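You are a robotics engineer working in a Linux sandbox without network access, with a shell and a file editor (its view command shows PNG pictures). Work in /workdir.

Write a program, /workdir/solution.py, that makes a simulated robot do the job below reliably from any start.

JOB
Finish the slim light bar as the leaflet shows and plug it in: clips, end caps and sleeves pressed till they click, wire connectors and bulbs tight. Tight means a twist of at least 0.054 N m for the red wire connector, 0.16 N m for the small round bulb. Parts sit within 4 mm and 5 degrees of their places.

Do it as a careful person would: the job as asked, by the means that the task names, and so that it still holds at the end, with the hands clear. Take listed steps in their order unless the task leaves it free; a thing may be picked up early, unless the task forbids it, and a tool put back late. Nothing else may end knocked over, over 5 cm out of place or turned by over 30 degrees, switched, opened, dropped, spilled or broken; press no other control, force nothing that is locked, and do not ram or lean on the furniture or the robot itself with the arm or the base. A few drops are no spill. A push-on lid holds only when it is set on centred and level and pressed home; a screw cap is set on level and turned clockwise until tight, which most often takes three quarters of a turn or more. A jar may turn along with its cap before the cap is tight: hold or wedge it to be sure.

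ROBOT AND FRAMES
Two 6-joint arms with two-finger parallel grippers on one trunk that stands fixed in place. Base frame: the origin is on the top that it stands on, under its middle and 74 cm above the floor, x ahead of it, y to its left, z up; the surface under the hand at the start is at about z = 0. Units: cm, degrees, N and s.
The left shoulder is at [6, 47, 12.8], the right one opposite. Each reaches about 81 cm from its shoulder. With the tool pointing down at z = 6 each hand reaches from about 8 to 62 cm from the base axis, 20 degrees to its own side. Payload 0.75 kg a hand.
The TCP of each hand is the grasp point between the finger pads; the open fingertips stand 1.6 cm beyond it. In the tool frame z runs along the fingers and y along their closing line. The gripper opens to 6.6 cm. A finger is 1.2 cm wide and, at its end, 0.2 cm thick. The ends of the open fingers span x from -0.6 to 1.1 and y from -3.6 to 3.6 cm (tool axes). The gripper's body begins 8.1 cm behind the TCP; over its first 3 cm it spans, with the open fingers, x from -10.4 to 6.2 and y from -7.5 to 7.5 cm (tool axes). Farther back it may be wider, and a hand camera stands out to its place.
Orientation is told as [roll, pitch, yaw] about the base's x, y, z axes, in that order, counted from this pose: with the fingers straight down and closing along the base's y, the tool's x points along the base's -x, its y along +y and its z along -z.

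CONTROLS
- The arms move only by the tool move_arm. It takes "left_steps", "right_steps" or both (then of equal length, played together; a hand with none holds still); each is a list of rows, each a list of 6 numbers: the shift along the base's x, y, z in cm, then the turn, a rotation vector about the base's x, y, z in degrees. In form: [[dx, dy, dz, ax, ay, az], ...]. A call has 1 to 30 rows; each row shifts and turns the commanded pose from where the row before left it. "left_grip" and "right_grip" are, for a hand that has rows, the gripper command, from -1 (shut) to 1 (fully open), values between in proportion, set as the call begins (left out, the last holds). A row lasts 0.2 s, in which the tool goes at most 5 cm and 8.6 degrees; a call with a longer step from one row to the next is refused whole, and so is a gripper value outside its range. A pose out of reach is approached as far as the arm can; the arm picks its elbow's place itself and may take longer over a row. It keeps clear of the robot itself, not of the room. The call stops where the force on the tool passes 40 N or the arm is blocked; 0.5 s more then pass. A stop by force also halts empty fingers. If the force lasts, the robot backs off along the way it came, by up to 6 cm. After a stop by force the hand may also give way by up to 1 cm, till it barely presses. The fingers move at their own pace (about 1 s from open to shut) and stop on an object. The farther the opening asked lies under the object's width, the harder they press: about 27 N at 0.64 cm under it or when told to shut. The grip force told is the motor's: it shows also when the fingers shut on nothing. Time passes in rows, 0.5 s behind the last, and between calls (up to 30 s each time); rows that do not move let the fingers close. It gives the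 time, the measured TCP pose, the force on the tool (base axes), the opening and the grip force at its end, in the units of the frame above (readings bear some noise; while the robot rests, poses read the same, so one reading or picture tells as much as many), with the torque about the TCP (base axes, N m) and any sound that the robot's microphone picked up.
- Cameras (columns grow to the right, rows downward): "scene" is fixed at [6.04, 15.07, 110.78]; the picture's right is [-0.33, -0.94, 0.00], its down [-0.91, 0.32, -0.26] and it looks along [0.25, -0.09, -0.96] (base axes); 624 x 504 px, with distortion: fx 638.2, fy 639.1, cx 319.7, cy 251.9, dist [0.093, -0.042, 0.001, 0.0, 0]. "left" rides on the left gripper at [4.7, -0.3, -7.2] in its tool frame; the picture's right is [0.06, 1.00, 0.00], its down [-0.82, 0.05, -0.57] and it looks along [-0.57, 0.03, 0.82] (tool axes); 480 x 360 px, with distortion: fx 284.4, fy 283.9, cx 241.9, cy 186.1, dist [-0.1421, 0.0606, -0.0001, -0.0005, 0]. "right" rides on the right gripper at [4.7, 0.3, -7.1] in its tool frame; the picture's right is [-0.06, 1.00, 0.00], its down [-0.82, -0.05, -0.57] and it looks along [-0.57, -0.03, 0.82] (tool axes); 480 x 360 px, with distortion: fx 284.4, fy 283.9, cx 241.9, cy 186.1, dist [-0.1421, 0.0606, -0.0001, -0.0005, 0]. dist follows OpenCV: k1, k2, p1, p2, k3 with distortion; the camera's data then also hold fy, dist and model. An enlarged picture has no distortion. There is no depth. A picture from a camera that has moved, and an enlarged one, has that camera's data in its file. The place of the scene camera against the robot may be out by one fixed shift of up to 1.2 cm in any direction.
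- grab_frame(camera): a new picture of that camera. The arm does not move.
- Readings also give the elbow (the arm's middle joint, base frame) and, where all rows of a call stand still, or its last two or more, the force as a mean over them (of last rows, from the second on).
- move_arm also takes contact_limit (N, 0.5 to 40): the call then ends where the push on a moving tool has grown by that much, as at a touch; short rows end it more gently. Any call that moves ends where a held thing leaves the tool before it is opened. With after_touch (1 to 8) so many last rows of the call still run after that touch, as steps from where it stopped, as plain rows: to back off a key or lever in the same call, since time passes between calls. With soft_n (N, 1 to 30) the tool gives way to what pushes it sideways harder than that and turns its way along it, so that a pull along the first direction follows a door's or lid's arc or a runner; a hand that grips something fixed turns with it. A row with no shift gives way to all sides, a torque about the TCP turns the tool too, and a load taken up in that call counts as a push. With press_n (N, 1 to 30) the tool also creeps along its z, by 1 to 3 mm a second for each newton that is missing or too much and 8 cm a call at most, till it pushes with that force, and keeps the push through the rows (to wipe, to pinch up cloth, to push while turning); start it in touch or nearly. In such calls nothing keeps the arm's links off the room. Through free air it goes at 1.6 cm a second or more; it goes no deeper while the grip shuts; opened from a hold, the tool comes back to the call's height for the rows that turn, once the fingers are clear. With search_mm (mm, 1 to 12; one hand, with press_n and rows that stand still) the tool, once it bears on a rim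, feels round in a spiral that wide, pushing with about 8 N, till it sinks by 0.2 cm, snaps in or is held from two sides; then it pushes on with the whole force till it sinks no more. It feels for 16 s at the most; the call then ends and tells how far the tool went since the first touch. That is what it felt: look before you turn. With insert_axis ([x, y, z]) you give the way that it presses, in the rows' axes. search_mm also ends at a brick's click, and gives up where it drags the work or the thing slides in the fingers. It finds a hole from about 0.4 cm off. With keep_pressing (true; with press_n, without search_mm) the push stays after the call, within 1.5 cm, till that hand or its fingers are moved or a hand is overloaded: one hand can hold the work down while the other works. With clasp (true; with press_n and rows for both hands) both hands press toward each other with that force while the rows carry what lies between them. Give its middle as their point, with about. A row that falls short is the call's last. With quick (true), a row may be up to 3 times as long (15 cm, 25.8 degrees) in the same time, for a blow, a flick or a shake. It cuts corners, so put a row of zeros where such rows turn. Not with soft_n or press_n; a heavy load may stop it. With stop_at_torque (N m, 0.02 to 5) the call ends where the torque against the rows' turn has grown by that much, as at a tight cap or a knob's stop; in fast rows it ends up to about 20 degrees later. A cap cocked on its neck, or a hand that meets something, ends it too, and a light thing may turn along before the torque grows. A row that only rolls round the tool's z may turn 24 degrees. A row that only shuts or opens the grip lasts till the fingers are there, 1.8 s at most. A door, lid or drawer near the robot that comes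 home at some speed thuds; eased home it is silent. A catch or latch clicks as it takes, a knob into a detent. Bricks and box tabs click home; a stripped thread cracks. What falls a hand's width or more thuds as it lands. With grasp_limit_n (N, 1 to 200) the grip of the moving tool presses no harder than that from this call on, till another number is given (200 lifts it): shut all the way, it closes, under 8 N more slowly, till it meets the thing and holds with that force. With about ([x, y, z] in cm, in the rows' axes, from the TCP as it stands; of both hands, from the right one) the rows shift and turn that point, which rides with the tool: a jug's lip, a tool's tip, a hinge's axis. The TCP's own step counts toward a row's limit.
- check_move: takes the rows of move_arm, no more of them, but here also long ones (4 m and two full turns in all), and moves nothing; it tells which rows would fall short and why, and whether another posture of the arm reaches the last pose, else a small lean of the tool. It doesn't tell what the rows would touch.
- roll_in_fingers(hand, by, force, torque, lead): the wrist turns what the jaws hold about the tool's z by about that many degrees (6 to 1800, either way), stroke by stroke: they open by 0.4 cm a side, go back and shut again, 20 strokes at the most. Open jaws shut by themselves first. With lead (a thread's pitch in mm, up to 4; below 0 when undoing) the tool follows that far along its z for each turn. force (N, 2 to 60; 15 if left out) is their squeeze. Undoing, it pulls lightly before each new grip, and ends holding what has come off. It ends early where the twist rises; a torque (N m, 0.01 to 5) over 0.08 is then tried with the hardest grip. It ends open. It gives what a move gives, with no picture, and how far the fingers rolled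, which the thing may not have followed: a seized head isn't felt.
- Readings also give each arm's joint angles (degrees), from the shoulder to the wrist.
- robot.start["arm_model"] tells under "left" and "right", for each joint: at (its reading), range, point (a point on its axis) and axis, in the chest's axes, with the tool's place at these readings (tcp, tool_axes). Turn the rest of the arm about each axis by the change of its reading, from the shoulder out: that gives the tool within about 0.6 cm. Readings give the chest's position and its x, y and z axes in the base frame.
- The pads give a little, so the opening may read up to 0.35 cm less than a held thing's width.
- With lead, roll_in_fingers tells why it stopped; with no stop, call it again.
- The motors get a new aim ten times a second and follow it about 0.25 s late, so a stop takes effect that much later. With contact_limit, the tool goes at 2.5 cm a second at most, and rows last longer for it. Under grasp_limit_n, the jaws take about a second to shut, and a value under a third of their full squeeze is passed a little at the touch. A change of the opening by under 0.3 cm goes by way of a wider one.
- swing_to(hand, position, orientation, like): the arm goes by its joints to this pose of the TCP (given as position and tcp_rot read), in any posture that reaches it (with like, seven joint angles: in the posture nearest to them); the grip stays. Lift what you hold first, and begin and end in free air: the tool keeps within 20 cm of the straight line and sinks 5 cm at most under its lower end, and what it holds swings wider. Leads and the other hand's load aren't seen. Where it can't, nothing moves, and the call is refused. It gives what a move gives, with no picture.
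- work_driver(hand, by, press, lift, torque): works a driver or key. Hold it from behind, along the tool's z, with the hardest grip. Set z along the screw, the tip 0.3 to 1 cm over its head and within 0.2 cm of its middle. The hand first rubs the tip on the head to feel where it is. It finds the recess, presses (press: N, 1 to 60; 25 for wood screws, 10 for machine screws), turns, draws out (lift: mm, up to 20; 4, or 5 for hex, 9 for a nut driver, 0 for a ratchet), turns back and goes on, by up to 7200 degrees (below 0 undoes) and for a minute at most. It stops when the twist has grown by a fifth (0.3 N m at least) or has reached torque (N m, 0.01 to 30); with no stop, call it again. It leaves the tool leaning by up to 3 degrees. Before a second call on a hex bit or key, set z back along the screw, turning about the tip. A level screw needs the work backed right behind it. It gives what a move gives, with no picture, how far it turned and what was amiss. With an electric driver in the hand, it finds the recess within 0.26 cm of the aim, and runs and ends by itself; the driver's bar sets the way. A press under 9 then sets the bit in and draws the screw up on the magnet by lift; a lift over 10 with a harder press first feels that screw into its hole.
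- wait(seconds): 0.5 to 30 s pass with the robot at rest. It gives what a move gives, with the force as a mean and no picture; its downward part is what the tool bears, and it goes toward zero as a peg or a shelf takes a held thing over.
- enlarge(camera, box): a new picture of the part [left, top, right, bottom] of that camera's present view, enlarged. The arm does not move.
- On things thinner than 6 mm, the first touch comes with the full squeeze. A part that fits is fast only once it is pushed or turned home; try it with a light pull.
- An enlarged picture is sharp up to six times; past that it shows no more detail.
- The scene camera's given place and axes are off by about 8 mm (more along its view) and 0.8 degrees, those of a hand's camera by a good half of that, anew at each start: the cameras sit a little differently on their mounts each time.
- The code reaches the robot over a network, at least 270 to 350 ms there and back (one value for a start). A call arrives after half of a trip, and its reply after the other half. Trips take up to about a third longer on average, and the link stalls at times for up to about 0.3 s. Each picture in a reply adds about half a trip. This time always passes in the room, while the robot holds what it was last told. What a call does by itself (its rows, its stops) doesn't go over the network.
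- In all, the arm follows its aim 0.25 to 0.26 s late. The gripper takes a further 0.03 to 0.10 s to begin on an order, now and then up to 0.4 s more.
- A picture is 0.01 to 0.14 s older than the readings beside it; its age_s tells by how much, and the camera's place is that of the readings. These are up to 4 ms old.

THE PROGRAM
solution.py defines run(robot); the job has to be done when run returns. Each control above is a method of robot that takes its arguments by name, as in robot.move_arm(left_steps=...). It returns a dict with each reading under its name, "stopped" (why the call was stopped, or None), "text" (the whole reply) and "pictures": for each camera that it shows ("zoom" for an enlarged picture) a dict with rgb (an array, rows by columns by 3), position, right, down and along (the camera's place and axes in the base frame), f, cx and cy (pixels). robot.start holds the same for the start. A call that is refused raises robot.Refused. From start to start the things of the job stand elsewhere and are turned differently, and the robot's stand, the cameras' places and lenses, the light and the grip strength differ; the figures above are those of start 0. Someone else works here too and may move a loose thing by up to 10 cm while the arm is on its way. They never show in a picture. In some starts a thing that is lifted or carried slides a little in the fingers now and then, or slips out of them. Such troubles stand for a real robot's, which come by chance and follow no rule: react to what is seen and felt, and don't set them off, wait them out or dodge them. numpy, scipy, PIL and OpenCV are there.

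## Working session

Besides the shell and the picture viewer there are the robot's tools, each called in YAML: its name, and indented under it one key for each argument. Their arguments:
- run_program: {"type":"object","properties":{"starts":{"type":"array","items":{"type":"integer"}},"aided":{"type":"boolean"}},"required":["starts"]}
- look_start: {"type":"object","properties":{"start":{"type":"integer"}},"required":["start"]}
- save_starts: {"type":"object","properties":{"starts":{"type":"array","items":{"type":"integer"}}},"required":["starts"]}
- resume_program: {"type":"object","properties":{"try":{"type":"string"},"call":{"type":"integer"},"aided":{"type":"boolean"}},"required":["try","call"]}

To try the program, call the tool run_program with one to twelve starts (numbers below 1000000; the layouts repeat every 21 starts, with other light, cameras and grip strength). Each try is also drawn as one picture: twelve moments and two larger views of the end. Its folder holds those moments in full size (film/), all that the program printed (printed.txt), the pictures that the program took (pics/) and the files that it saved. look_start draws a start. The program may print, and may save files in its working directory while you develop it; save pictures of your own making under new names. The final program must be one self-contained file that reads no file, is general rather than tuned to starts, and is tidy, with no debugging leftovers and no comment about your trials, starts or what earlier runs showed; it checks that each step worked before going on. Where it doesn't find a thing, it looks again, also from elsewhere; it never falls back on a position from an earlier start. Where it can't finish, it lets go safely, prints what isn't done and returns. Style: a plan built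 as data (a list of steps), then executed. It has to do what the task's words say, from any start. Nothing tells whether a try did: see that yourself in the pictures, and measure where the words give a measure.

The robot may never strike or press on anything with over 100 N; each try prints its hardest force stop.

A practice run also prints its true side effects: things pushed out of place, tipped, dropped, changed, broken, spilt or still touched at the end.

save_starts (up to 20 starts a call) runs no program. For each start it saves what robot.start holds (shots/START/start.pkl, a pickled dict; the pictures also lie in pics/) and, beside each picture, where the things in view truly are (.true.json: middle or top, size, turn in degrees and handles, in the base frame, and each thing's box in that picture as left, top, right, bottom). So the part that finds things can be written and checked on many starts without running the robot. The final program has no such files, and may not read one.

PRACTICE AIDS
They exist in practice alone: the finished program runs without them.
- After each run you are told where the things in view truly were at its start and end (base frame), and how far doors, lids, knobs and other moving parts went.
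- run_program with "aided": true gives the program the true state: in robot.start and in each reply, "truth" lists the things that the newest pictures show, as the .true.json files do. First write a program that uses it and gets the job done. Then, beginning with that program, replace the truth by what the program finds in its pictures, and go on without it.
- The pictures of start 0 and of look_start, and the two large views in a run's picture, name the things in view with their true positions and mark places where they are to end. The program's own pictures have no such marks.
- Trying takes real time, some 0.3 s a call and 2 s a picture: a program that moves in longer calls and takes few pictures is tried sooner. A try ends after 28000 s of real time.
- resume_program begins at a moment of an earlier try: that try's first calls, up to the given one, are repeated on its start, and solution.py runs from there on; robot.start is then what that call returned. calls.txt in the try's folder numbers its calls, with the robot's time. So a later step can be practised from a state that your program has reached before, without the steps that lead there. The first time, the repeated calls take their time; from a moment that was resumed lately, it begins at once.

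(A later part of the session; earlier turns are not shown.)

```bash
cd /workdir/dev; ls; wc -l [0-9]*.py; cat res.py; cat mk.sh
```

```text
00_head.py
10_geom.py
20_solids.py
30_fit.py
40_models.py
45_kinds.py
50_arm.py
55_bar.py
60_table.py
65_grasp.py
68_plan.py
70_job.py
a.log
b.log
ba.py
base0.py
devrun.py
ds.py
ds0.pkl
ds1.pkl
ds11.pkl
ds15.pkl
ds16.pkl
ds19.pkl
ds5.pkl
ds6.pkl
ds9.pkl
dv.py
e1.py
e10.py
e11.py
e12.py
e13.py
e14.py
e15.py
e16.py
e17.py
e2.py
e3.py
e4.py
e5.py
e6.py
e7.py
e8.py
e9.py
fit_bulb.pkl
fit_cap.pkl
fit_clip.pkl
fit_connector.pkl
fit_cover.pkl
fit_plug.pkl
fit_sleeve.pkl
full.py
hd.py
hd_conn.pkl
kin0.py
lag.pkl
mk.sh
o1.txt
o2.txt
old_70_job.txt
p10.py
p8.py
p9.py
plot.py
res.py
sh.py
t.py
t1.py
t10.py
t11.py
t12.py
t13.py
t14.py
t15.py
t16.py
t17.py
t18.py
t19.py
t2.py
t20.py
t21.py
t22.py
t23.py
t24.py
t25.py
t3.py
t4.py
t5.py
t6.py
t7.py
t8.py
t9.py
tri.py
   20 00_head.py
   97 10_geom.py
  144 20_solids.py
  233 30_fit.py
   63 40_models.py
   53 45_kinds.py
  283 50_arm.py
   41 55_bar.py
  192 60_table.py
  126 65_grasp.py
   30 68_plan.py
  405 70_job.py
 1687 total
RESUME=None
#!/bin/bash
cd /workdir/dev; cat "$@" > ../solution.py; python3 -m py_compile ../solution.py && date
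```

```bash
cd /workdir/dev; cat 70_job.py
```

```text
# ---------------------------------------------------------------- looking and getting about

BAR = placed(BOARD + FRAME + CHANNEL)
VIEWS = [(44, 32, 34, 60), (40, 32, 30, 30), (40, 24, 34, 0), (36, 20, 34, -135), (36, 20, 30, -165), (32, 24, 34, -180)]
PARK = (20, 45, 24, 0)


def view_pose(arm, x, y, z, yaw):
    """A pose with the fingers down, in the robot's base; mirrored for the right arm."""
    return pose((x, arm.sign * y, z), turn_z(arm.sign * yaw) @ DOWN)


class Observer:
    """Keeps track of the bar, the hands and the parts."""

    def __init__(self, robot):
        self.arms = [Arm(robot, side) for side in ("left", "right")]
        self.table = None

    def swing(self, arm, view):
        arm.follow(eased(arm.q, arm.linkage.joints(view_pose(arm, *view)), arm.linkage))

    def survey(self):
        """Looks over the table with both hands, finds the bar and learns where each hand truly is."""
        sets = {}
        self.swing(self.arms[0], PARK)
        for arm in self.arms[::-1]:
            sets[arm] = []
            for view in VIEWS:
                self.swing(arm, view)
                sets[arm].append(arm.look())
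            if arm is self.arms[1]:
                self.swing(arm, PARK)
        pictures = [picture for own in sets.values() for picture in own]
        base = inverse(rough_bar(pictures))
        for arm, own in sets.items():
            self.calibrate(arm, own, base)
        self.table = Table(self.arms[0].calibration.base(), [arm.linkage.shoulder for arm in self.arms])
        self.table.find_leaflet(pictures)
        self.table.find_clutter(pictures)
        for kind in KINDS:
            self.table.find(kind, pictures)
        LOG("survey", PARTS(self))

    def calibrate(self, arm, pictures, base):
        known = arm.calibration = Calibration(arm.linkage, arm.told_mount, base)
        known.learn(None, fit_model([(picture, known.mount()) for picture in pictures], finger_outline(arm.gap),
                                    np.eye(4), known.doubt(None)))
        for picture in pictures:
            picture.screens = moved(fingers(arm.gap), inverse(known.mount()))
        for picture in sorted(pictures, key=lambda p: -Outline(p, BAR, inverse(known.camera(p.q))).weights.sum()):
            fit = fit_model([(picture, known.camera(picture.q))], BAR, np.eye(4), known.doubt(picture.q))
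            LOG("   bar %.2f/%.0f/%.1f" % (fit.quality, fit.support, fit.strain))
            if fit.quality > 0.5 and fit.support > 40 and (fit.strain < 2.5 or len(known.records) < 3):
                known.learn(picture.q, fit)
        if len(known.records) < 3:
            raise Trouble("the bar was not found")
        for picture in pictures:
            picture.camera = known.camera(picture.q)
        arm.tints = surface_tints(pictures)
        for picture in pictures:
            picture.tints = arm.tints

    def observe(self, arm):
        """A picture. What it shows of the bar goes into the calibration and sets the camera's pose."""
        picture = arm.look()
        known, things, sights = arm.calibration, self.table.things(), [(picture, picture.camera)]
        fit = fit_model(sights, BAR, np.eye(4), known.doubt(arm.q, (0.08, 0.2)), things, count=0)
        if fit.quality < 0.6:
            wide = fit_model(sights, BAR, np.eye(4), known.doubt(arm.q, (0.3, 0.5)), things, count=2)
            LOG("   bar narrow %.2f wide %.2f" % (fit.quality, wide.quality))
            fit = wide if wide.quality > fit.quality + 0.1 else fit
        LOG("   bar %.2f/%.0f/%.1f" % (fit.quality, fit.support, fit.strain),
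            step_to(inverse(fit.frame) @ arm.tool, arm.tool))
        SHOW("bar", picture, BAR, inverse(picture.camera) @ fit.frame, things)
        if fit.quality > 0.45 and fit.support > 40:
            known.anchor(arm.q, fit)
            picture.camera = known.camera(arm.q)
        return picture

    def park(self, arm):
        parked = arm.calibration.base() @ view_pose(arm, *PARK)
        if length(arm.tool[:3, 3] - parked[:3, 3]) > 8:
            arm.follow(way_to(arm, Relief(self.table.model()), parked))

    def travel(self, arm, goal, gap=None):
        for other in self.arms:
            other.calibration.local = np.eye(4)
            if other is not arm:
                self.park(other)
        arm.follow(way_to(arm, Relief(self.table.model()), goal), gap=gap)

    def sight(self, arm, part):
        """Finds a loose part anew in a close picture."""
        picture = self.observe(arm)
        seen = self.table.judge(part.kind, [picture], self.table.model([part])[1:], part.frame)
        LOG("   sight %.2f" % seen.trust, step_to(seen.frame, part.frame), TRUTH(self, part, seen.frame))
        SHOW("sight", picture, part.kind.model, inverse(picture.camera) @ seen.frame)
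        if seen.trust < 0.4:
            part.state = "lost"
            raise Trouble(f"the {part.kind.name} is not where it was")
        part.frame, part.trust = seen.frame, seen.trust

    def feel(self, arm):
        """Measures how the held part lies in the fingers, where it may have slid or turned."""
        picture, kind, mount = self.observe(arm), arm.part.kind, arm.calibration.mount()
        picture.screens = moved(fingers(arm.gap), inverse(mount))
        around = moved(self.table.model(), inverse(arm.tool))

        def fitted(guess, spread, count):
            return fit_model([(picture, mount)], kind.model, guess, adjoint(inverse(guess)) @ np.diag(spread),
                             around, count=count)
        slight = (0.12, 0.04, 0.12, 1, 2, 1)
        fit = fitted(arm.hold, slight, 0)
        if fit.quality < arm.clearness - 0.07:
            wide = fitted(arm.hold, (0.5, 0.05, 0.5, 2, 10, 2), 3)
            LOG("   feel narrow %.2f wide %.2f" % (fit.quality, wide.quality), step_to(wide.frame, arm.hold))
            if wide.quality > fit.quality + 0.1:
                fit = fitted(wide.frame, slight, 0)
        LOG("   feel %.2f/%.0f/%.1f" % (fit.quality, fit.support, fit.strain), step_to(fit.frame, arm.hold),
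            TRUTH(self, arm.part, arm.tool @ fit.frame))
        SHOW("feel", picture, kind.model, inverse(mount) @ fit.frame, moved(around, inverse(fit.frame)))
        if fit.extent > 15:  # else it is hidden, and taken to lie as before
            if fit.quality < 0.3:
                raise Trouble(f"the {kind.name} is not seen in the fingers")
            arm.hold, arm.clearness = fit.frame, fit.quality

    def look_around(self, place):
        """Pictures of a place from a few sides."""
        relief, pictures = Relief(self.table.model()), []
        views = [(arm, pose(place, turn_z(yaw) @ turn_y(lean) @ DOWN) @ pose((3.6, 0, -18)))
                 for arm in self.arms for yaw in range(0, 360, 30) for lean in (-30, -15, 0, 15, 30)]
        costs = [effort(arm, relief, shifted(tool, -3 * Z), Arm.OPEN, 4) for arm, tool in views]
        arm = views[np.argmin(costs)][0]
        for index in np.argsort(costs):
            eye = (views[index][1] @ arm.calibration.mount())[:3, 3]
            if (views[index][0] is arm and costs[index] < 20 and len(pictures) < 3
                    and all(length(eye - picture.camera[:3, 3]) > 8 for picture in pictures)):
                self.travel(arm, views[index][1], Arm.OPEN)
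                pictures.append(self.observe(arm))
        return pictures

    def look_over(self):
        """New pictures of the whole table."""
        pictures = []
        for arm, view in product(self.arms, VIEWS):
            self.travel(arm, arm.calibration.base() @ view_pose(arm, *view), Arm.OPEN)
            pictures.append(self.observe(arm))
        return pictures

    def seek(self, kind):
        """Looks for the missing parts of a kind: around where they last were, then everywhere."""
        table = self.table
        lost = table.of(kind, "lost")
        table.parts = [part for part in table.parts if part not in lost]
        for part in lost:
            pictures = self.look_around(part.middle * (1, 1, 0))
            seen = table.judge(kind, pictures, table.model()[1:], part.frame)
            LOG("seek there", seen.middle, seen.trust)
            if seen.trust > 0.55:
                table.parts.append(seen)
            else:
                table.find(kind, pictures)
                LOG("seek near", [(p.middle, round(p.trust, 2)) for p in table.last])
        if table.missing(kind) and (lost or not table.of(kind, "loose")):
            table.find(kind, self.look_over())
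            LOG("seek all", [(p.middle, round(p.trust, 2)) for p in table.last])


# ---------------------------------------------------------------- handling the parts

class Worker(Observer):
    def stations(self, relief):
        """Clear, level spots between the arms, the best first."""
        table = self.table
        spots = carry(table.base, list(product(np.arange(11, 32, 1.5), np.arange(-12, 13, 1.5), [0])))
        spots[:, 2] = table.floors.height(spots)
        level = np.all([table.floors.height(spots + 2.2 * turn_z(a)[:, 0]) == spots[:, 2] for a in range(0, 360, 45)], 0)
        room = sum(relief.height(spots, margin) <= spots[:, 2] + 1 for margin in (3, 4, 5, 6.5, 8))
        cost = np.linalg.norm(spots - carry(table.base, (21, 0, 0)), axis=1) / 5 - room
        return [spots[i] for i in np.argsort(cost) if level[i] and room[i]]

    def route(self, part, step):
        """The first carry toward a part's place. Where that pays, the part is put down on the way: turned, or stood up."""
        kind, relief = part.kind, Relief(self.table.model([part]))
        start = Stop(relief, spins(kind, part.frame))
        onward = [(Stop(relief, spins(kind, pose(step.place)), step.entry + 1), None)]
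        best = best_carry(self.arms, kind, start, onward)
        spots = self.stations(relief)[:1] if kind not in (COVER, PLUG) else []
        upright = [kind.resting(*spot, yaw) for spot in spots for yaw in range(0, 180, 30 if kind.turns else 180)]
        spots = spots or [(*part.middle[:2], self.table.floors.height(part.middle))] * (kind is PLUG)
        rest = np.argmax([abs(turn(rest)[2] @ part.frame[2, :3]) for rest in kind.rests])
        as_it_lies = [kind.resting(*spot, yaw, rest) for spot in spots for yaw in range(0, 360, 30)]
        for frames, enough in ((upright, 8), (as_it_lies, 25)):
            if best.cost > enough:
                stops = [Stop(relief, spins(kind, frame)) for frame in frames]
                carries = [best_carry(self.arms, kind, stop, onward, best.cost) for stop in stops]
                onward += [(stop, after) for stop, after in zip(stops, carries) if after.arm]
                best = best_carry(self.arms, kind, start, onward)
        return best

    def pick(self, part, plan):
        arm, grasp = plan.arm, plan.grasp
        part.frame = plan.start
        self.travel(arm, within_reach(arm, backed(part.frame @ grasp.frame, 8)), Arm.OPEN)
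        self.sight(arm, part)
        top = carry(part.frame, part.kind.points)[:, 2].max()
        tool = part.frame @ grasp.frame
        above = (top + 0.9 - carry(tool, FINGER[:4])[:, 2].min()) / -tool[2, 2]
        arm.follow(arm.line(backed(tool, above)))
        self.sight(arm, part)
        tool = part.frame @ grasp.frame
        part.state = "lost"  # till the fingers have it
        arm.follow(arm.line(backed(tool, above - 0.5), 0.2), gap=grasp.opening)
        arm.follow(arm.line(tool, 0.5))
        arm.grip(0, grasp_limit_n=200)
        LOG("   gripped", arm.gap, arm.reply[arm.side + "_grasp_force"], step_to(arm.tool, tool))
        if not -0.45 < arm.gap - grasp.width < 0.25:
            raise Trouble(f"the fingers missed the {part.kind.name}")
        hold = inverse(arm.tool) @ part.frame
        arm.part, arm.hold, arm.clearness = part, shifted(hold, -carry(hold, part.kind.middle)[1] * Y), 1
        part.state, arm.taken = "held", arm.tool
        arm.follow(arm.line(shifted(arm.tool, 3 * Z)))
        self.feel(arm)

    def poise(self, arm, goals, height):
        """Brings the held part to stand so high over the easiest of these poses, and gives that pose."""
        cost, goal = Stop(Relief(self.table.model()), goals, height + 0.5).easiest(arm, Grasp(inverse(arm.hold), arm.gap))
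        LOG("poise", round(cost, 1), six_of(goal))
        if cost == math.inf:
            raise Trouble(f"the {arm.part.kind.name} lies badly in the fingers")
        self.travel(arm, shifted(goal, (height + 2) * Z) @ inverse(arm.hold))
        for extra in (0.8, 0):
            self.feel(arm)
            arm.follow(arm.line(shifted(goal, (height + extra) * Z) @ inverse(arm.hold), 0.5))
        self.feel(arm)
        return goal

    def release(self, arm, state):
        part = arm.part
        part.frame, part.state, arm.part = arm.held, state, None
        self.let_go(arm)

    def let_go(self, arm):
        arm.grip(min(arm.gap + 1.2, Arm.OPEN))
        arm.follow(arm.line(backed(arm.tool, 4)))

    def put_down(self, arm, goals):
        part, goal = arm.part, self.poise(arm, goals, 0.5)
        arm.push(shifted(goal, -0.1 * Z) @ inverse(arm.hold), 1)
        LOG("   put down", step_to(arm.held, goal), TRUTH(self, part, arm.held))
        self.release(arm, "loose")
        part.frame[2, 3] = goal[2, 3]

    def fetch(self, step):
        """Picks up the part that is most easily brought to the step's place, and gives the arm that holds it."""
        kind = step.kind
        self.seek(kind)
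        for _ in range(4):
            routes = {part: self.route(part, step) for part in self.table.of(kind, "loose")}
            if not routes:
                raise Trouble(f"no {kind.name} was found")
            part = min(routes, key=lambda part: routes[part].cost)
            first = routes[part]
            LOG("route", kind.name, part.middle, ROUTE(first))
            if not first.arm:
                break
            self.pick(part, first)
            if not first.after:
                return first.arm
            self.put_down(first.arm, spins(kind, first.end))
        raise Trouble(f"no way was found to bring the {kind.name} to its place")

    def press_home(self, arm, step, goal):
        """Sinks the part bit by bit and pushes harder only when it stalls. Tells whether it got home."""
        level, arm.clicked = 0, False
        for _ in range(20):
            before = arm.held[2, 3] - goal[2, 3]
            stride = np.clip(before, 0.15, 0.9 if before > 2.5 else 0.55)
            arm.push(shifted(goal, (before - stride) * Z) @ inverse(arm.hold), step.pushes[level])
            LOG("push", step.pushes[level], step_to(arm.held, goal), arm.force, arm.clicked)
            if step.clicks and arm.clicked:
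                return True
            self.feel(arm)
            miss = step_to(arm.held, goal)
            LOG("felt", miss)
            if length(miss[:2]) > 0.7 or length(miss[3:5]) > 8:
                return False
            if miss[2] < 0.15 * level and not step.clicks:
                return True
            if before - miss[2] < 0.15 or miss[2] < 0.15:
                level += 1
                on_rim = miss[2] > max(step.entry - 0.25, 0.35)
                if level == len(step.pushes) or on_rim and step.pushes[level] > 9:
                    return False
        return False

    def insert(self, arm, step):
        for _ in range(3):
            goal = self.poise(arm, spins(step.kind, pose(step.place)), step.entry + 0.3)
            LOG("poised", step_to(arm.held, goal), arm.q)
            if self.press_home(arm, step, goal):
                part = arm.part
                self.release(arm, "loose")
                if step.clicks and not arm.clicked:
                    raise Trouble(f"the {step.kind.name} sprang out again")
                part.frame, part.state = goal, "fitted"
                return part
            arm.follow(arm.line(shifted(goal, (step.entry + 1.5) * Z) @ inverse(arm.hold), 0.5))
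            self.feel(arm)
        raise Trouble(f"the {step.kind.name} did not go home")

    def gauge(self, arm, part, step):
        """How far a threaded part has sunk below its place. If it is not seen there, it is lost."""
        picture, start = self.observe(arm), pose(step.place)
        fit = fit_model([(picture, picture.camera)], part.kind.model, shifted(start, -step.thread.pitch * Z),
                        np.diag([0.03, 0.03, 0.4, 0.5, 0.5, 0.01]), self.table.model([part]), count=1)
        LOG("   gauge %.2f/%.0f/%.1f" % (fit.quality, fit.support, fit.strain), step_to(fit.frame, start), TRUTH(self, part, fit.frame))
        SHOW("gauge", picture, part.kind.model, inverse(picture.camera) @ fit.frame)
        if fit.quality < 0.3:
            part.state = "lost"
            raise Trouble(f"the {part.kind.name} is not at its place")
        return start[2, 3] - fit.frame[2, 3]

    def tighten(self, part, step, fresh):
        """Screws a part down: a fresh one in long strokes, then in nudges till it bears the twist asked for."""
        thread, (_, touch, width, depth) = step.thread, step.kind.grips[0]
        opening = min(width + 1, Arm.OPEN)

        def grasp_pose(arm, angle):
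            tool = pose(step.place + touch + (depth - thread.pitch * np.clip(angle / 360, 0, 2)) * Z, DOWN)
            return turned(tool, Z * (arm.joints(tool)[5] + Arm.STROKE))
        arm = min(self.arms, key=lambda arm: max(65 - arm.joints(grasp_pose(arm, 0))[2], 0)
                  + length(arm.tool[:3, 3] - step.place) / 20)
        self.travel(arm, backed(grasp_pose(arm, 0), 4.5), opening)
        sunk = self.gauge(arm, part, step)
        angle, run = (0, thread.run) if fresh else (360 * sunk / thread.pitch, 0)
        arm.follow(arm.line(backed(grasp_pose(arm, angle), 2.8), 0.5))
        self.observe(arm)
        twists = [0, 0]
        for stroke in range(7):
            if stroke:
                arm.grip(opening)
                arm.roll(grasp_pose(arm, angle), -Arm.STROKE, quick=True)
            arm.follow(arm.line(grasp_pose(arm, angle), 0.5))
            arm.grip(0, grasp_limit_n=thread.squeeze)
            LOG("grip", arm.gap, arm.reply[arm.side + "_grasp_force"], step_to(arm.tool, grasp_pose(arm, angle))[:3], TRUTH(self, part, part.frame))
            firm = arm.gap
            if abs(firm - width) > 0.4:
                break
            while arm.q[5] < Arm.STROKE - 12 and arm.gap > firm - 0.17:
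                by = min(max(run - angle, 12), Arm.STROKE - arm.q[5])
                angle += by
                arm.roll(grasp_pose(arm, angle), arm.q[5] + by, 7)
                twists.append(arm.twist() - Arm.FRICTION if angle > run - 1 else 0)
                LOG("   twist", round(angle), round(arm.twist(), 3), arm.gap, step_to(arm.tool, grasp_pose(arm, angle))[:3], TRUTH(self, part, part.frame))
                if np.mean(twists[-3:]) > thread.torque and angle > run + 20:
                    self.let_go(arm)
                    if self.gauge(arm, part, step) < thread.pitch:
                        raise Trouble(f"the {step.kind.name} jammed before it was down")
                    part.frame = pose(np.subtract(step.place, 2 * thread.pitch * Z))
                    return
        raise Trouble(f"the {step.kind.name} did not get tight")

    def put_back(self, arm):
        """Lays the held part down where it was taken, also if it cannot be made out in the fingers."""
        try:
            self.put_down(arm, [arm.part.frame])
        except Trouble:
            if arm.gap > 0.5:
                self.travel(arm, shifted(arm.taken, 3 * Z))
                arm.follow(arm.line(shifted(arm.taken, 0.4 * Z), 0.5))
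                self.release(arm, "lost")

    def recover(self):
        """Frees the hands after a mishap."""
        for arm in self.arms:
            with suppress(Trouble):
                if arm.part:
                    arm.grip(0)
                    if arm.gap > 0.5:
                        self.put_back(arm)
            with suppress(Trouble):
                if arm.part:
                    self.release(arm, "lost")
                elif arm.tool[2, 3] < 16:
                    self.let_go(arm)

    def perform(self, step):
        part = None
        for tries_left in range(5, -1, -1):
            try:
                fresh = not part or part.state != "fitted"
                if fresh:
                    part = self.insert(self.fetch(step), step)
                if step.thread:
                    self.tighten(part, step, fresh)
                return
            except Trouble as trouble:
                LOG("TROUBLE", trouble)
                self.recover()
                if not tries_left:
                    raise
```

```bash
cd /workdir/dev; cat 00_head.py 10_geom.py 20_solids.py 30_fit.py
```

```text
"""Assembles the slim light bar as its leaflet shows, and plugs it in.

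Units are cm, degrees and N. Poses are 4 x 4 matrices. The hands' readings are a few degrees off, so
every fine move is measured in the hand's own camera: solid models of the bar, the fingers and the
parts are fitted to the edges in the picture.
"""
import math
import re
from contextlib import suppress
from dataclasses import dataclass, field
from functools import lru_cache
from itertools import product

import cv2
import numpy as np
from scipy.optimize import least_squares
from scipy.spatial import ConvexHull
from scipy.spatial.transform import Rotation

cv2.setNumThreads(1)


# ---------------------------------------------------------------- poses

X, Y, Z = np.eye(3)
DOWN = np.diag([-1.0, 1.0, -1.0])  # the tool's axes with the fingers down, closing along y


def turn(vector):
    return cv2.Rodrigues(np.radians(np.asarray(vector, float)))[0]


def turn_y(angle):
    c, s = math.cos(math.radians(angle)), math.sin(math.radians(angle))
    return np.array([[c, 0, s], [0, 1, 0], [-s, 0, c]])


def turn_z(angle):
    c, s = math.cos(math.radians(angle)), math.sin(math.radians(angle))
    return np.array([[c, -s, 0], [s, c, 0], [0, 0, 1]])


def turn_of(rotation):
    return Rotation.from_matrix(rotation[:3, :3]).as_rotvec(degrees=True)


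def pose(place=(0, 0, 0), rotation=None):
    result = np.eye(4)
    result[:3, 3] = place
    if rotation is not None:
        result[:3, :3] = rotation
    return result


def inverse(frame):
    return pose(-frame[:3, :3].T @ frame[:3, 3], frame[:3, :3].T)


def carry(frame, points):
    return np.asarray(points, float) @ frame[:3, :3].T + frame[:3, 3]


def motion(six):
    """The pose of a shift and a rotation vector."""
    return pose(six[:3], turn(six[3:]))


def six_of(frame):
    return np.r_[frame[:3, 3], turn_of(frame)]


def shifted(frame, by):
    return pose(by) @ frame


def turned(frame, vector, about=None):
    """The frame turned about base axes through a point, by default its own origin."""
    about = frame[:3, 3] if about is None else np.asarray(about, float)
    return pose(about) @ pose(rotation=turn(vector)) @ pose(-about) @ frame


def step_to(goal, start):
    """The shift and the turn, both in outer axes, that lead from one pose to another."""
    return np.r_[goal[:3, 3] - start[:3, 3], turn_of(goal[:3, :3] @ start[:3, :3].T)]


def adjoint(frame):
    """Maps a small motion told in the frame's own axes to the same motion told outside it."""
    rotation, place = frame[:3, :3], frame[:3, 3]
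    lever = np.cross(place, rotation.T).T * math.pi / 180
    return np.block([[rotation, lever], [np.zeros((3, 3)), rotation]])


def length(vector):
    return float(np.linalg.norm(vector))


def unit(vectors):
    vectors = np.asarray(vectors, float)
    return vectors / np.maximum(np.linalg.norm(vectors, axis=-1, keepdims=True), 1e-9)


def angle_between(a, b):
    return math.degrees(math.acos(np.clip(unit(a) @ unit(b), -1, 1)))


def aligning(a, b):
    """The smallest rotation vector that takes direction a to direction b."""
    return unit(np.cross(a, b)) * angle_between(a, b)


def heading(vector):
    return math.degrees(math.atan2(vector[1], vector[0]))


def wrapped(angle, period=360):
    return (angle + period / 2) % period - period / 2


# ---------------------------------------------------------------- solid models

def line_points(a, b, step):
    count = int(np.clip(length(b - a) / step, 2, 400))
    share = (np.arange(count)[:, None] + 0.5) / count
    return a + share * (b - a), np.tile(unit(b - a), (count, 1))


def circle_points(centre, u, v, radius, step):
    count = int(np.clip(2 * math.pi * radius / step, 8, 300))
    angle = np.arange(count)[:, None] * 2 * math.pi / count
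    return centre + radius * (np.cos(angle) * u + np.sin(angle) * v), np.cos(angle) * v - np.sin(angle) * u


class Solid:
    """A convex body. It hides what lies behind it and shows edges, each with the weight given."""

    def __init__(self, corners, weight=1.0):
        self.corners = np.asarray(corners, float)
        self.weight = weight
        self.hull = ConvexHull(self.corners)
        self.planes = np.unique(self.hull.equations.round(6), axis=0)
        self.centre = self.corners.mean(0)
        self.radius = np.linalg.norm(self.corners - self.centre, axis=1).max()
        sides = {tuple(sorted(pair)) for face in self.hull.simplices for pair in zip(face, np.roll(face, 1))}
        self.skin = np.vstack([self.corners] + [line_points(*self.corners[list(pair)], 0.6)[0] for pair in sides
                                                if len(self.corners) <= 12])

    def hides(self, points, eye, margin=-0.015):
        rays = eye - points
        near = np.linalg.norm(np.cross(self.centre - points, unit(rays)), axis=1) < self.radius + max(margin, 0)
        depth = points[near] @ self.planes[:, :3].T + self.planes[:, 3] - margin
        rate = rays[near] @ self.planes[:, :3].T
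        share = -depth / np.where(np.abs(rate) < 1e-9, 1e-9, rate)
        enter = np.where(rate < 0, share, 0).max(1, initial=0)
        leave = np.where(rate >= 0, share, 1).min(1, initial=1)
        near[near] = enter < leave
        return near

    def edges(self, eye, step):
        """Yields points, tangents and whether they lie on the body's outline as seen from the eye."""
        faces = self.hull.equations
        front = faces[:, :3] @ eye + faces[:, 3] > 0
        for i, neighbours in enumerate(self.hull.neighbors):
            for k, j in enumerate(neighbours):
                if j > i and (front[i] or front[j]) and faces[i, :3] @ faces[j, :3] < 0.95:
                    a, b = self.corners[np.delete(self.hull.simplices[i], k)]
                    yield *line_points(a, b, step), front[i] != front[j]


def box(x, y, z, weight=1.0):
    return Solid(list(product(x, y, z)), weight)


class Round(Solid):
    """A cylinder or cone that stands along z."""

    def __init__(self, x, y, z, radius, top_radius=None, weight=1.0, rims=(True, True)):
        self.ends = np.array([[x, y, z[0]], [x, y, z[1]]], float)
        self.radii = (radius, top_radius or radius)
        self.rims = rims
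        ring = np.array([turn(Z * a)[:, 0] for a in range(0, 360, 15)])
        super().__init__(np.vstack([e + r * ring for e, r in zip(self.ends, self.radii)]), weight)

    def edges(self, eye, step):
        height = self.ends[1, 2] - self.ends[0, 2]
        slope = (self.radii[0] - self.radii[1]) / height
        offset = eye - self.ends[0]
        limit = self.radii[0] - slope * offset[2]
        for end, radius, shown, side in zip(self.ends, self.radii, self.rims, (-1, 1)):
            if shown:
                points, tangents = circle_points(end, X, Y, radius, step)
                wall = unit(points - end) @ offset > limit
                face = side * (eye - end)[2] > 0
                yield points[wall != face], tangents[wall != face], True
                yield points[wall & face], tangents[wall & face], False
        if abs(limit) < length(offset[:2]):
            spread = math.degrees(math.acos(limit / length(offset[:2])))
            for side in (-spread, spread):
                out = turn(Z * (heading(offset) + side))[:, 0]
                yield *line_points(self.ends[0] + self.radii[0] * out, self.ends[1] + self.radii[1] * out, step), True


class Tube(Round):
    """A thin ring: one can look into it from either end."""

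    def hides(self, points, eye, margin=-0.015):
        rays, end = eye - points, self.ends[int(eye[2] > self.centre[2])]
        through = points + rays * ((end[2] - points[:, 2]) / np.where(rays[:, 2] == 0, 1e-9, rays[:, 2]))[:, None]
        return super().hides(points, eye, margin) & (np.linalg.norm(through - end, axis=1) > self.radii[0] - 0.1)


class Ball(Solid):
    def __init__(self, centre, radius, weight=1.0):
        grid = [turn(Z * a) @ turn(Y * b)[:, 2] for a in range(0, 360, 30) for b in range(0, 181, 30)]
        super().__init__(np.asarray(centre) + radius * np.array(grid), weight)
        self.centre, self.radius = np.asarray(centre, float), radius

    def edges(self, eye, step):
        way = unit(eye - self.centre)
        sine = self.radius / length(eye - self.centre)
        u = unit(np.cross(way, (0.3, 0.8, 0.1)))
        yield *circle_points(self.centre + way * self.radius * sine, u, np.cross(way, u),
                             self.radius * math.sqrt(1 - sine ** 2), step), True


class Mark:
    """A line on a surface, such as the rim of a hole: a level circle, or a chain of corners."""

    def __init__(self, corners, radius=None, weight=1.0):
        self.corners, self.radius, self.weight = np.array(corners, float), radius, weight
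        self.centre, self.skin = self.corners.mean(0), np.zeros((0, 3))

    def hides(self, points, eye, margin=0):
        return np.zeros(len(points), bool)

    def edges(self, eye, step):
        if self.radius:
            yield *circle_points(self.centre, X, Y, self.radius, step), False
        for a, b in zip(self.corners, self.corners[1:]):
            yield *line_points(a, b, step), False


def rectangle(x, y, z, weight=1.0):
    return Mark([(x[i], y[j], z) for i, j in ((0, 0), (0, 1), (1, 1), (1, 0), (0, 0))], weight=weight)


def placed(solids, frame=None):
    """A model: a list of solids, each with the pose of the frame that it is told in."""
    return [(solid, np.eye(4) if frame is None else frame) for solid in solids]


def moved(model, frame):
    return [(solid, frame @ own) for solid, own in model]


def hidden(model, points, eye, margin=-0.015):
    result = np.zeros(len(points), bool)
    for solid, frame in model:
        back = inverse(frame)
        result |= solid.hides(carry(back, points), carry(back, eye), margin)
    return result


# ---------------------------------------------------------------- pictures and edge fitting

class Picture:
    """A camera picture. Points are told in the camera's axes: right, down, along."""

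    def __init__(self, data):
        self.rgb = np.asarray(data["rgb"], np.float32)
        self.size = np.array(self.rgb.shape[1::-1])
        self.focus = np.array([data["f"], data.get("fy", data["f"])])
        self.centre = np.array([data["cx"], data["cy"]]) - 0.5
        self.dist = np.array(data.get("dist", np.zeros(5)), float)
        axes = np.column_stack([data["right"], data["down"], data["along"]])
        self.told = pose(data["position"], Rotation.from_matrix(axes).as_matrix())
        self.smooth = cv2.GaussianBlur(self.rgb, (0, 0), 0.7)
        self.screens = []  # a model of what stands before this camera: fingers, a held part
        self.camera = self.told  # its pose in the frame that it is used in
        self.tints = None  # the chroma of the table's wood and of the board, as this camera sees them
        self.fields = {}

    def project(self, points):
        x, y = np.moveaxis(points[..., :2] / np.maximum(points[..., 2:], 0.5), -1, 0)
        k1, k2, p1, p2, k3 = self.dist
        r2 = np.minimum(x * x + y * y, 2.0)
        gain = 1 + r2 * (k1 + r2 * (k2 + r2 * k3))
        bent = np.stack([x * gain + 2 * p1 * x * y + p2 * (r2 + 2 * x * x),
                         y * gain + 2 * p2 * x * y + p1 * (r2 + 2 * y * y)], -1)
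        return bent * self.focus + self.centre

    def rays(self, pixels):
        flat = (np.asarray(pixels, float).reshape(-1, 1, 2) - self.centre) / self.focus
        flat = cv2.undistortPoints(flat, np.eye(3), self.dist).reshape(-1, 2)
        return np.c_[flat, np.ones(len(flat))]

    def shows(self, points, border=3):
        pixels = self.project(points)
        return (points[..., 2] > 1) & np.all((pixels > border) & (pixels < self.size - 1 - border), -1)

    def covered(self, model, in_camera, margin=0):
        """The pixels that the solids of a model cover."""
        mask = np.zeros(self.size[::-1], np.uint8)
        for solid, frame in model:
            points = carry(in_camera @ frame, solid.skin)
            points = points[(points[:, 2] > 0.5) & (np.linalg.norm(points[:, :2], axis=1) < 1.41 * points[:, 2])]
            if len(points):
                cv2.fillConvexPoly(mask, cv2.convexHull(self.project(points).round().astype(np.int32)), 1)
        return cv2.dilate(mask, np.ones((2 * margin + 1,) * 2)) > 0

    def clear(self):
        """1 where nothing stands right before the camera."""
        if self.fields.get("screens") is not self.screens:
            self.fields.update(screens=self.screens, clear=1 - np.float32(self.covered(self.screens, np.eye(4), 5)))
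        return self.fields["clear"]

    def sees(self, point, others=()):
        own = carry(inverse(self.camera), [point])
        return bool(self.shows(own, 8)[0] and not hidden(self.screens, own, np.zeros(3), 0.1)[0]
                    and not hidden(others, np.array([point]), self.camera[:3, 3])[0])

    def chroma(self):
        level = np.log(self.smooth + 4)
        return level[..., [0, 2]] - level[..., [1]]

    def colour(self, name):
        """How surely each pixel has this colour, judged against those of the bare wood and board."""
        if name not in self.fields:
            wood, board = self.tints
            red, blue = np.moveaxis((self.chroma() - wood) * 0.4 / length(board - wood), -1, 0)
            yellow = np.minimum(-0.72 * red - 0.69 * blue - 0.05, 0.2 - red) / 0.04
            measure = {"red": np.minimum(red - 0.2, blue + 0.4 * red + 0.05) / 0.08,
                       "yellow": yellow,
                       "brass": np.maximum(yellow, (self.smooth[..., 1] - 244) / 6),
                       "bare": (0.09 - np.minimum(np.hypot(red, blue), np.hypot(red + 0.28, blue - 0.29))) / 0.04,
                       "grey": (0.085 - np.hypot(red + 0.135, blue - 0.205)) / 0.04}[name]
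            self.fields[name] = np.clip(measure + 0.5, 0, 1).astype(np.float32)
        return self.fields[name]

    def directions(self, blur):
        """Edge directions as doubled angles, so that texture cancels out when they are blurred."""
        if 0 not in self.fields:
            gx, gy = (cv2.Sobel(self.smooth, cv2.CV_32F, *d) / 8 for d in ((1, 0), (0, 1)))
            level = cv2.GaussianBlur(self.rgb.mean(2), (0, 0), 2) + 25
            power = (gx * gx + gy * gy).sum(2) + (0.045 * level) ** 2
            self.fields[0] = np.dstack([(gx * gx - gy * gy).sum(2), 2 * (gx * gy).sum(2)]) / power[..., None]
        if blur not in self.fields:
            self.fields[blur] = cv2.GaussianBlur(self.fields[0], (0, 0), blur) * math.hypot(1, blur / 1.5)
        return self.fields[blur]


def sampled(image, pixels):
    return cv2.remap(image, pixels.astype(np.float32), None, cv2.INTER_LINEAR, borderMode=cv2.BORDER_REPLICATE)


class Outline:
    """The edges of a model that one picture shows, as points with tangents in the model's frame."""

    def __init__(self, picture, model, in_camera, others=(), spacing=4, border=3):
        self.picture = picture
        eye = inverse(in_camera)[:3, 3]
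        rows = [np.zeros((0, 12))]
        for solid, frame in model:
            if solid.weight > 0:
                own_eye = carry(inverse(frame), eye)
                reach = np.clip(length(own_eye - solid.centre), 4, abs(own_eye[2]) + 10)
                for points, tangents, outer in solid.edges(own_eye, spacing * reach / picture.focus[0]):
                    points = carry(frame, points)
                    rows.append(np.c_[points, tangents @ frame[:3, :3].T, points - carry(frame, solid.centre),
                                      np.tile([outer, solid.weight, len(rows)], (len(points), 1))])
        rows = np.vstack(rows)
        rows = rows[picture.shows(carry(in_camera, rows[:, :3]), border)]
        rows = rows[~hidden(picture.screens, carry(in_camera, rows[:, :3]), np.zeros(3), 0.05)]
        rows = rows[~hidden(model, rows[:, :3], eye)]
        rows = rows[~hidden(others, rows[:, :3], eye)]
        self.points, self.tangents, self.outward = rows[:, :3], rows[:, 3:6], rows[:, 6:9]
        self.outer = rows[:, 9] > 0
        self.edge = rows[:, 11].astype(int)
        self.weights = rows[:, 10] / np.sqrt(1 + np.bincount(self.edge)[self.edge] / 25)

    def linearised(self, in_camera, basis):
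        """Pixels, outward edge normals, and how the pixels move with each column of the basis."""
        def at(points):
            return self.picture.project(carry(in_camera, points))
        pixels = at(self.points)
        normals = unit(at(self.points + 0.01 * self.tangents) - pixels) @ np.array([[0, 1], [-1, 0]])
        normals *= np.where(((at(self.points + 0.01 * unit(self.outward)) - pixels) * normals).sum(1) < 0, -1, 1)[:, None]
        rates = [(at(self.points + 1e-3 * (b[:3] + np.cross(np.radians(b[3:]), self.points))) - pixels) * 1e3
                 for b in basis.T]
        return pixels, normals, np.stack(rates, -1)

    def nearest_edges(self, pixels, normals, reach, colour=None):
        """For each point, the distance along its normal to the likeliest edge, and that edge's strength."""
        steps = np.arange(-2.5 * reach - 2, 2.5 * reach + 2.1, 0.5)
        line = pixels[:, None] + steps[None, :, None] * normals[:, None]
        side = normals[:, None, ::-1] * (1.2, -1.2)
        profile = sum(sampled(self.picture.smooth, line + k * side) for k in (-1, 0, 1)) / 3
        slope = np.linalg.norm(profile[:, 2:] - profile[:, :-2], axis=2)
        before, here, after = slope[:, :-2], slope[:, 1:-1], slope[:, 2:]
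        place = steps[2:-2] + 0.25 * (after - before) / np.maximum(2 * here - before - after, 1e-3)
        strength = here ** 2 / (here ** 2 + (0.045 * (profile[:, 2:-2].mean(2) + 25)) ** 2)
        strength *= (here >= before) & (here > after)
        if colour is not None:
            mask = self.picture.colour(colour)
            inside, outside = (sampled(mask, line[:, 2:-2] + k * normals[:, None]) for k in (-2.5, 2.5))
            strength *= np.where(self.outer[:, None], 0.15 + 0.85 * inside * (1 - 0.7 * outside), 0.3 + 0.7 * inside)
        best = (strength * np.exp(-0.5 * np.minimum(np.abs(place / reach), 9) ** 2)).argmax(1)
        rows = np.arange(len(pixels))
        return np.clip(place[rows, best], steps[0], steps[-1]), strength[rows, best]


@dataclass
class Fit:
    frame: np.ndarray  # the model's pose
    extent: float  # a weighted count of the edge points that should show
    support: float  # the same of those that were found
    information: np.ndarray  # what the edges tell of a small motion in the model's frame
    strain: float = 0.0  # how far it lies from the guess, in standard deviations

    @property
    def quality(self):
        return self.support / max(self.extent, 1e-9)


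def refine(sights, model, guess, basis, start, reaches, others=(), colour=None):
    """Pulls the model onto the nearest edges. The pose is guess @ motion(basis @ x), x about 1 in size."""
    x = np.array(start, float)
    for index, reach in enumerate(reaches):
        frame = guess @ motion(basis @ x)
        if index % 3 == 0:
            around = moved(others, inverse(frame))
            outlines = [Outline(picture, model, inverse(camera) @ frame, around) for picture, camera in sights]
        parts = []
        for outline, (_, camera) in zip(outlines, sights):
            if len(outline.points):
                pixels, normals, rates = outline.linearised(inverse(camera) @ frame, np.eye(6))
                offsets, strengths = outline.nearest_edges(pixels, normals, reach, colour)
                parts.append(np.c_[np.einsum("ni,nik->nk", normals, rates), offsets, strengths, outline.weights])
        if not parts:
            return Fit(guess, 0, 0, np.zeros((6, 6)))
        parts = np.vstack(parts)
        slopes, offsets, strengths, weights = parts[:, :6], parts[:, 6], parts[:, 7], parts[:, 8]
        rates, step = slopes @ basis, np.zeros(len(x))
        for _ in range(4):
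            trust = 0.5 * weights * strengths / (1 + ((offsets - rates @ step) / (0.8 * reach)) ** 2) ** 2
            normal = rates.T @ (rates * trust[:, None]) + np.eye(len(x))
            step = np.linalg.solve(normal, rates.T @ (trust * offsets) - x)
        x += step
    support = float(weights @ (strengths * np.exp(-0.5 * (offsets - rates @ step) ** 2)))
    return Fit(guess @ motion(basis @ x), weights.sum(), support, slopes.T @ (slopes * trust[:, None]), length(x))


def search(sights, model, guess, basis, others=(), count=3):
    """Tries many poses against blurred edges, ever finer, and gives the best few that differ."""
    random = np.random.default_rng(0)
    views = []
    for picture, camera in sights:
        outline = Outline(picture, model, inverse(camera) @ guess, moved(others, inverse(guess)), border=-10)
        if len(outline.points):
            pick = random.choice(len(outline.points), 250, p=outline.weights / outline.weights.sum())
            pixels, normals, rates = (a[pick] for a in outline.linearised(inverse(camera) @ guess, basis))
            doubled = np.c_[normals[:, 0] ** 2 - normals[:, 1] ** 2, 2 * normals.prod(1)]
            views.append((picture, pixels, rates, doubled))
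    if not views:
        return []
    rates = np.vstack([view[2].reshape(-1, basis.shape[1]) for view in views])
    power, axes = np.linalg.eigh(rates.T @ rates / len(rates))
    spread = np.sqrt(np.maximum(power, 1e-9))  # pixels for each unit of x, along these axes
    xs = random.normal(size=(4000, len(power))) * 1.2
    blur = float(np.clip(round(spread.max() / 4), 2, 6))
    while True:
        score = -0.002 * (xs ** 2).sum(1)
        for picture, pixels, rates, doubled in views:
            spots = pixels + (xs @ rates.reshape(-1, len(power)).T).reshape(len(xs), -1, 2)
            score += np.einsum("hnk,nk->h", sampled(picture.directions(blur), spots), doubled) / len(pixels)
        best = []
        for x in xs[np.argsort(-score)[:300]]:
            if len(best) < 25 and all(length((x - b) @ axes * spread) > 0.7 * blur for b in best):
                best.append(x)
        if blur < 1.5:
            return best[:count]
        noise = random.normal(size=(len(best), 1500 // len(best), len(power))) * np.minimum(0.6 * blur / spread, 0.6)
        noise[:, 0] = 0
        xs = (np.array(best)[:, None] + noise @ axes.T).reshape(-1, len(power))
        blur = round(blur * 0.7, 1)


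def fit_model(sights, model, guess, basis, others=(), colour=None, count=3):
    """Finds the model near the guess. Each sight is a picture with its camera's pose."""
    starts = [np.zeros(basis.shape[1])] + (search(sights, model, guess, basis, others, count) if count else [])
    fits = [refine(sights, model, guess, basis, x, (3, 2.5, 2, 1.5, 1.2, 1), others, colour) for x in starts]
    best = max(fits, key=lambda fit: fit.quality - 0.002 * fit.strain ** 2)
    x = np.linalg.lstsq(basis, six_of(inverse(guess) @ best.frame), rcond=None)[0]
    return refine(sights, model, guess, basis, x, (1.5, 1, 1), others, colour)
```

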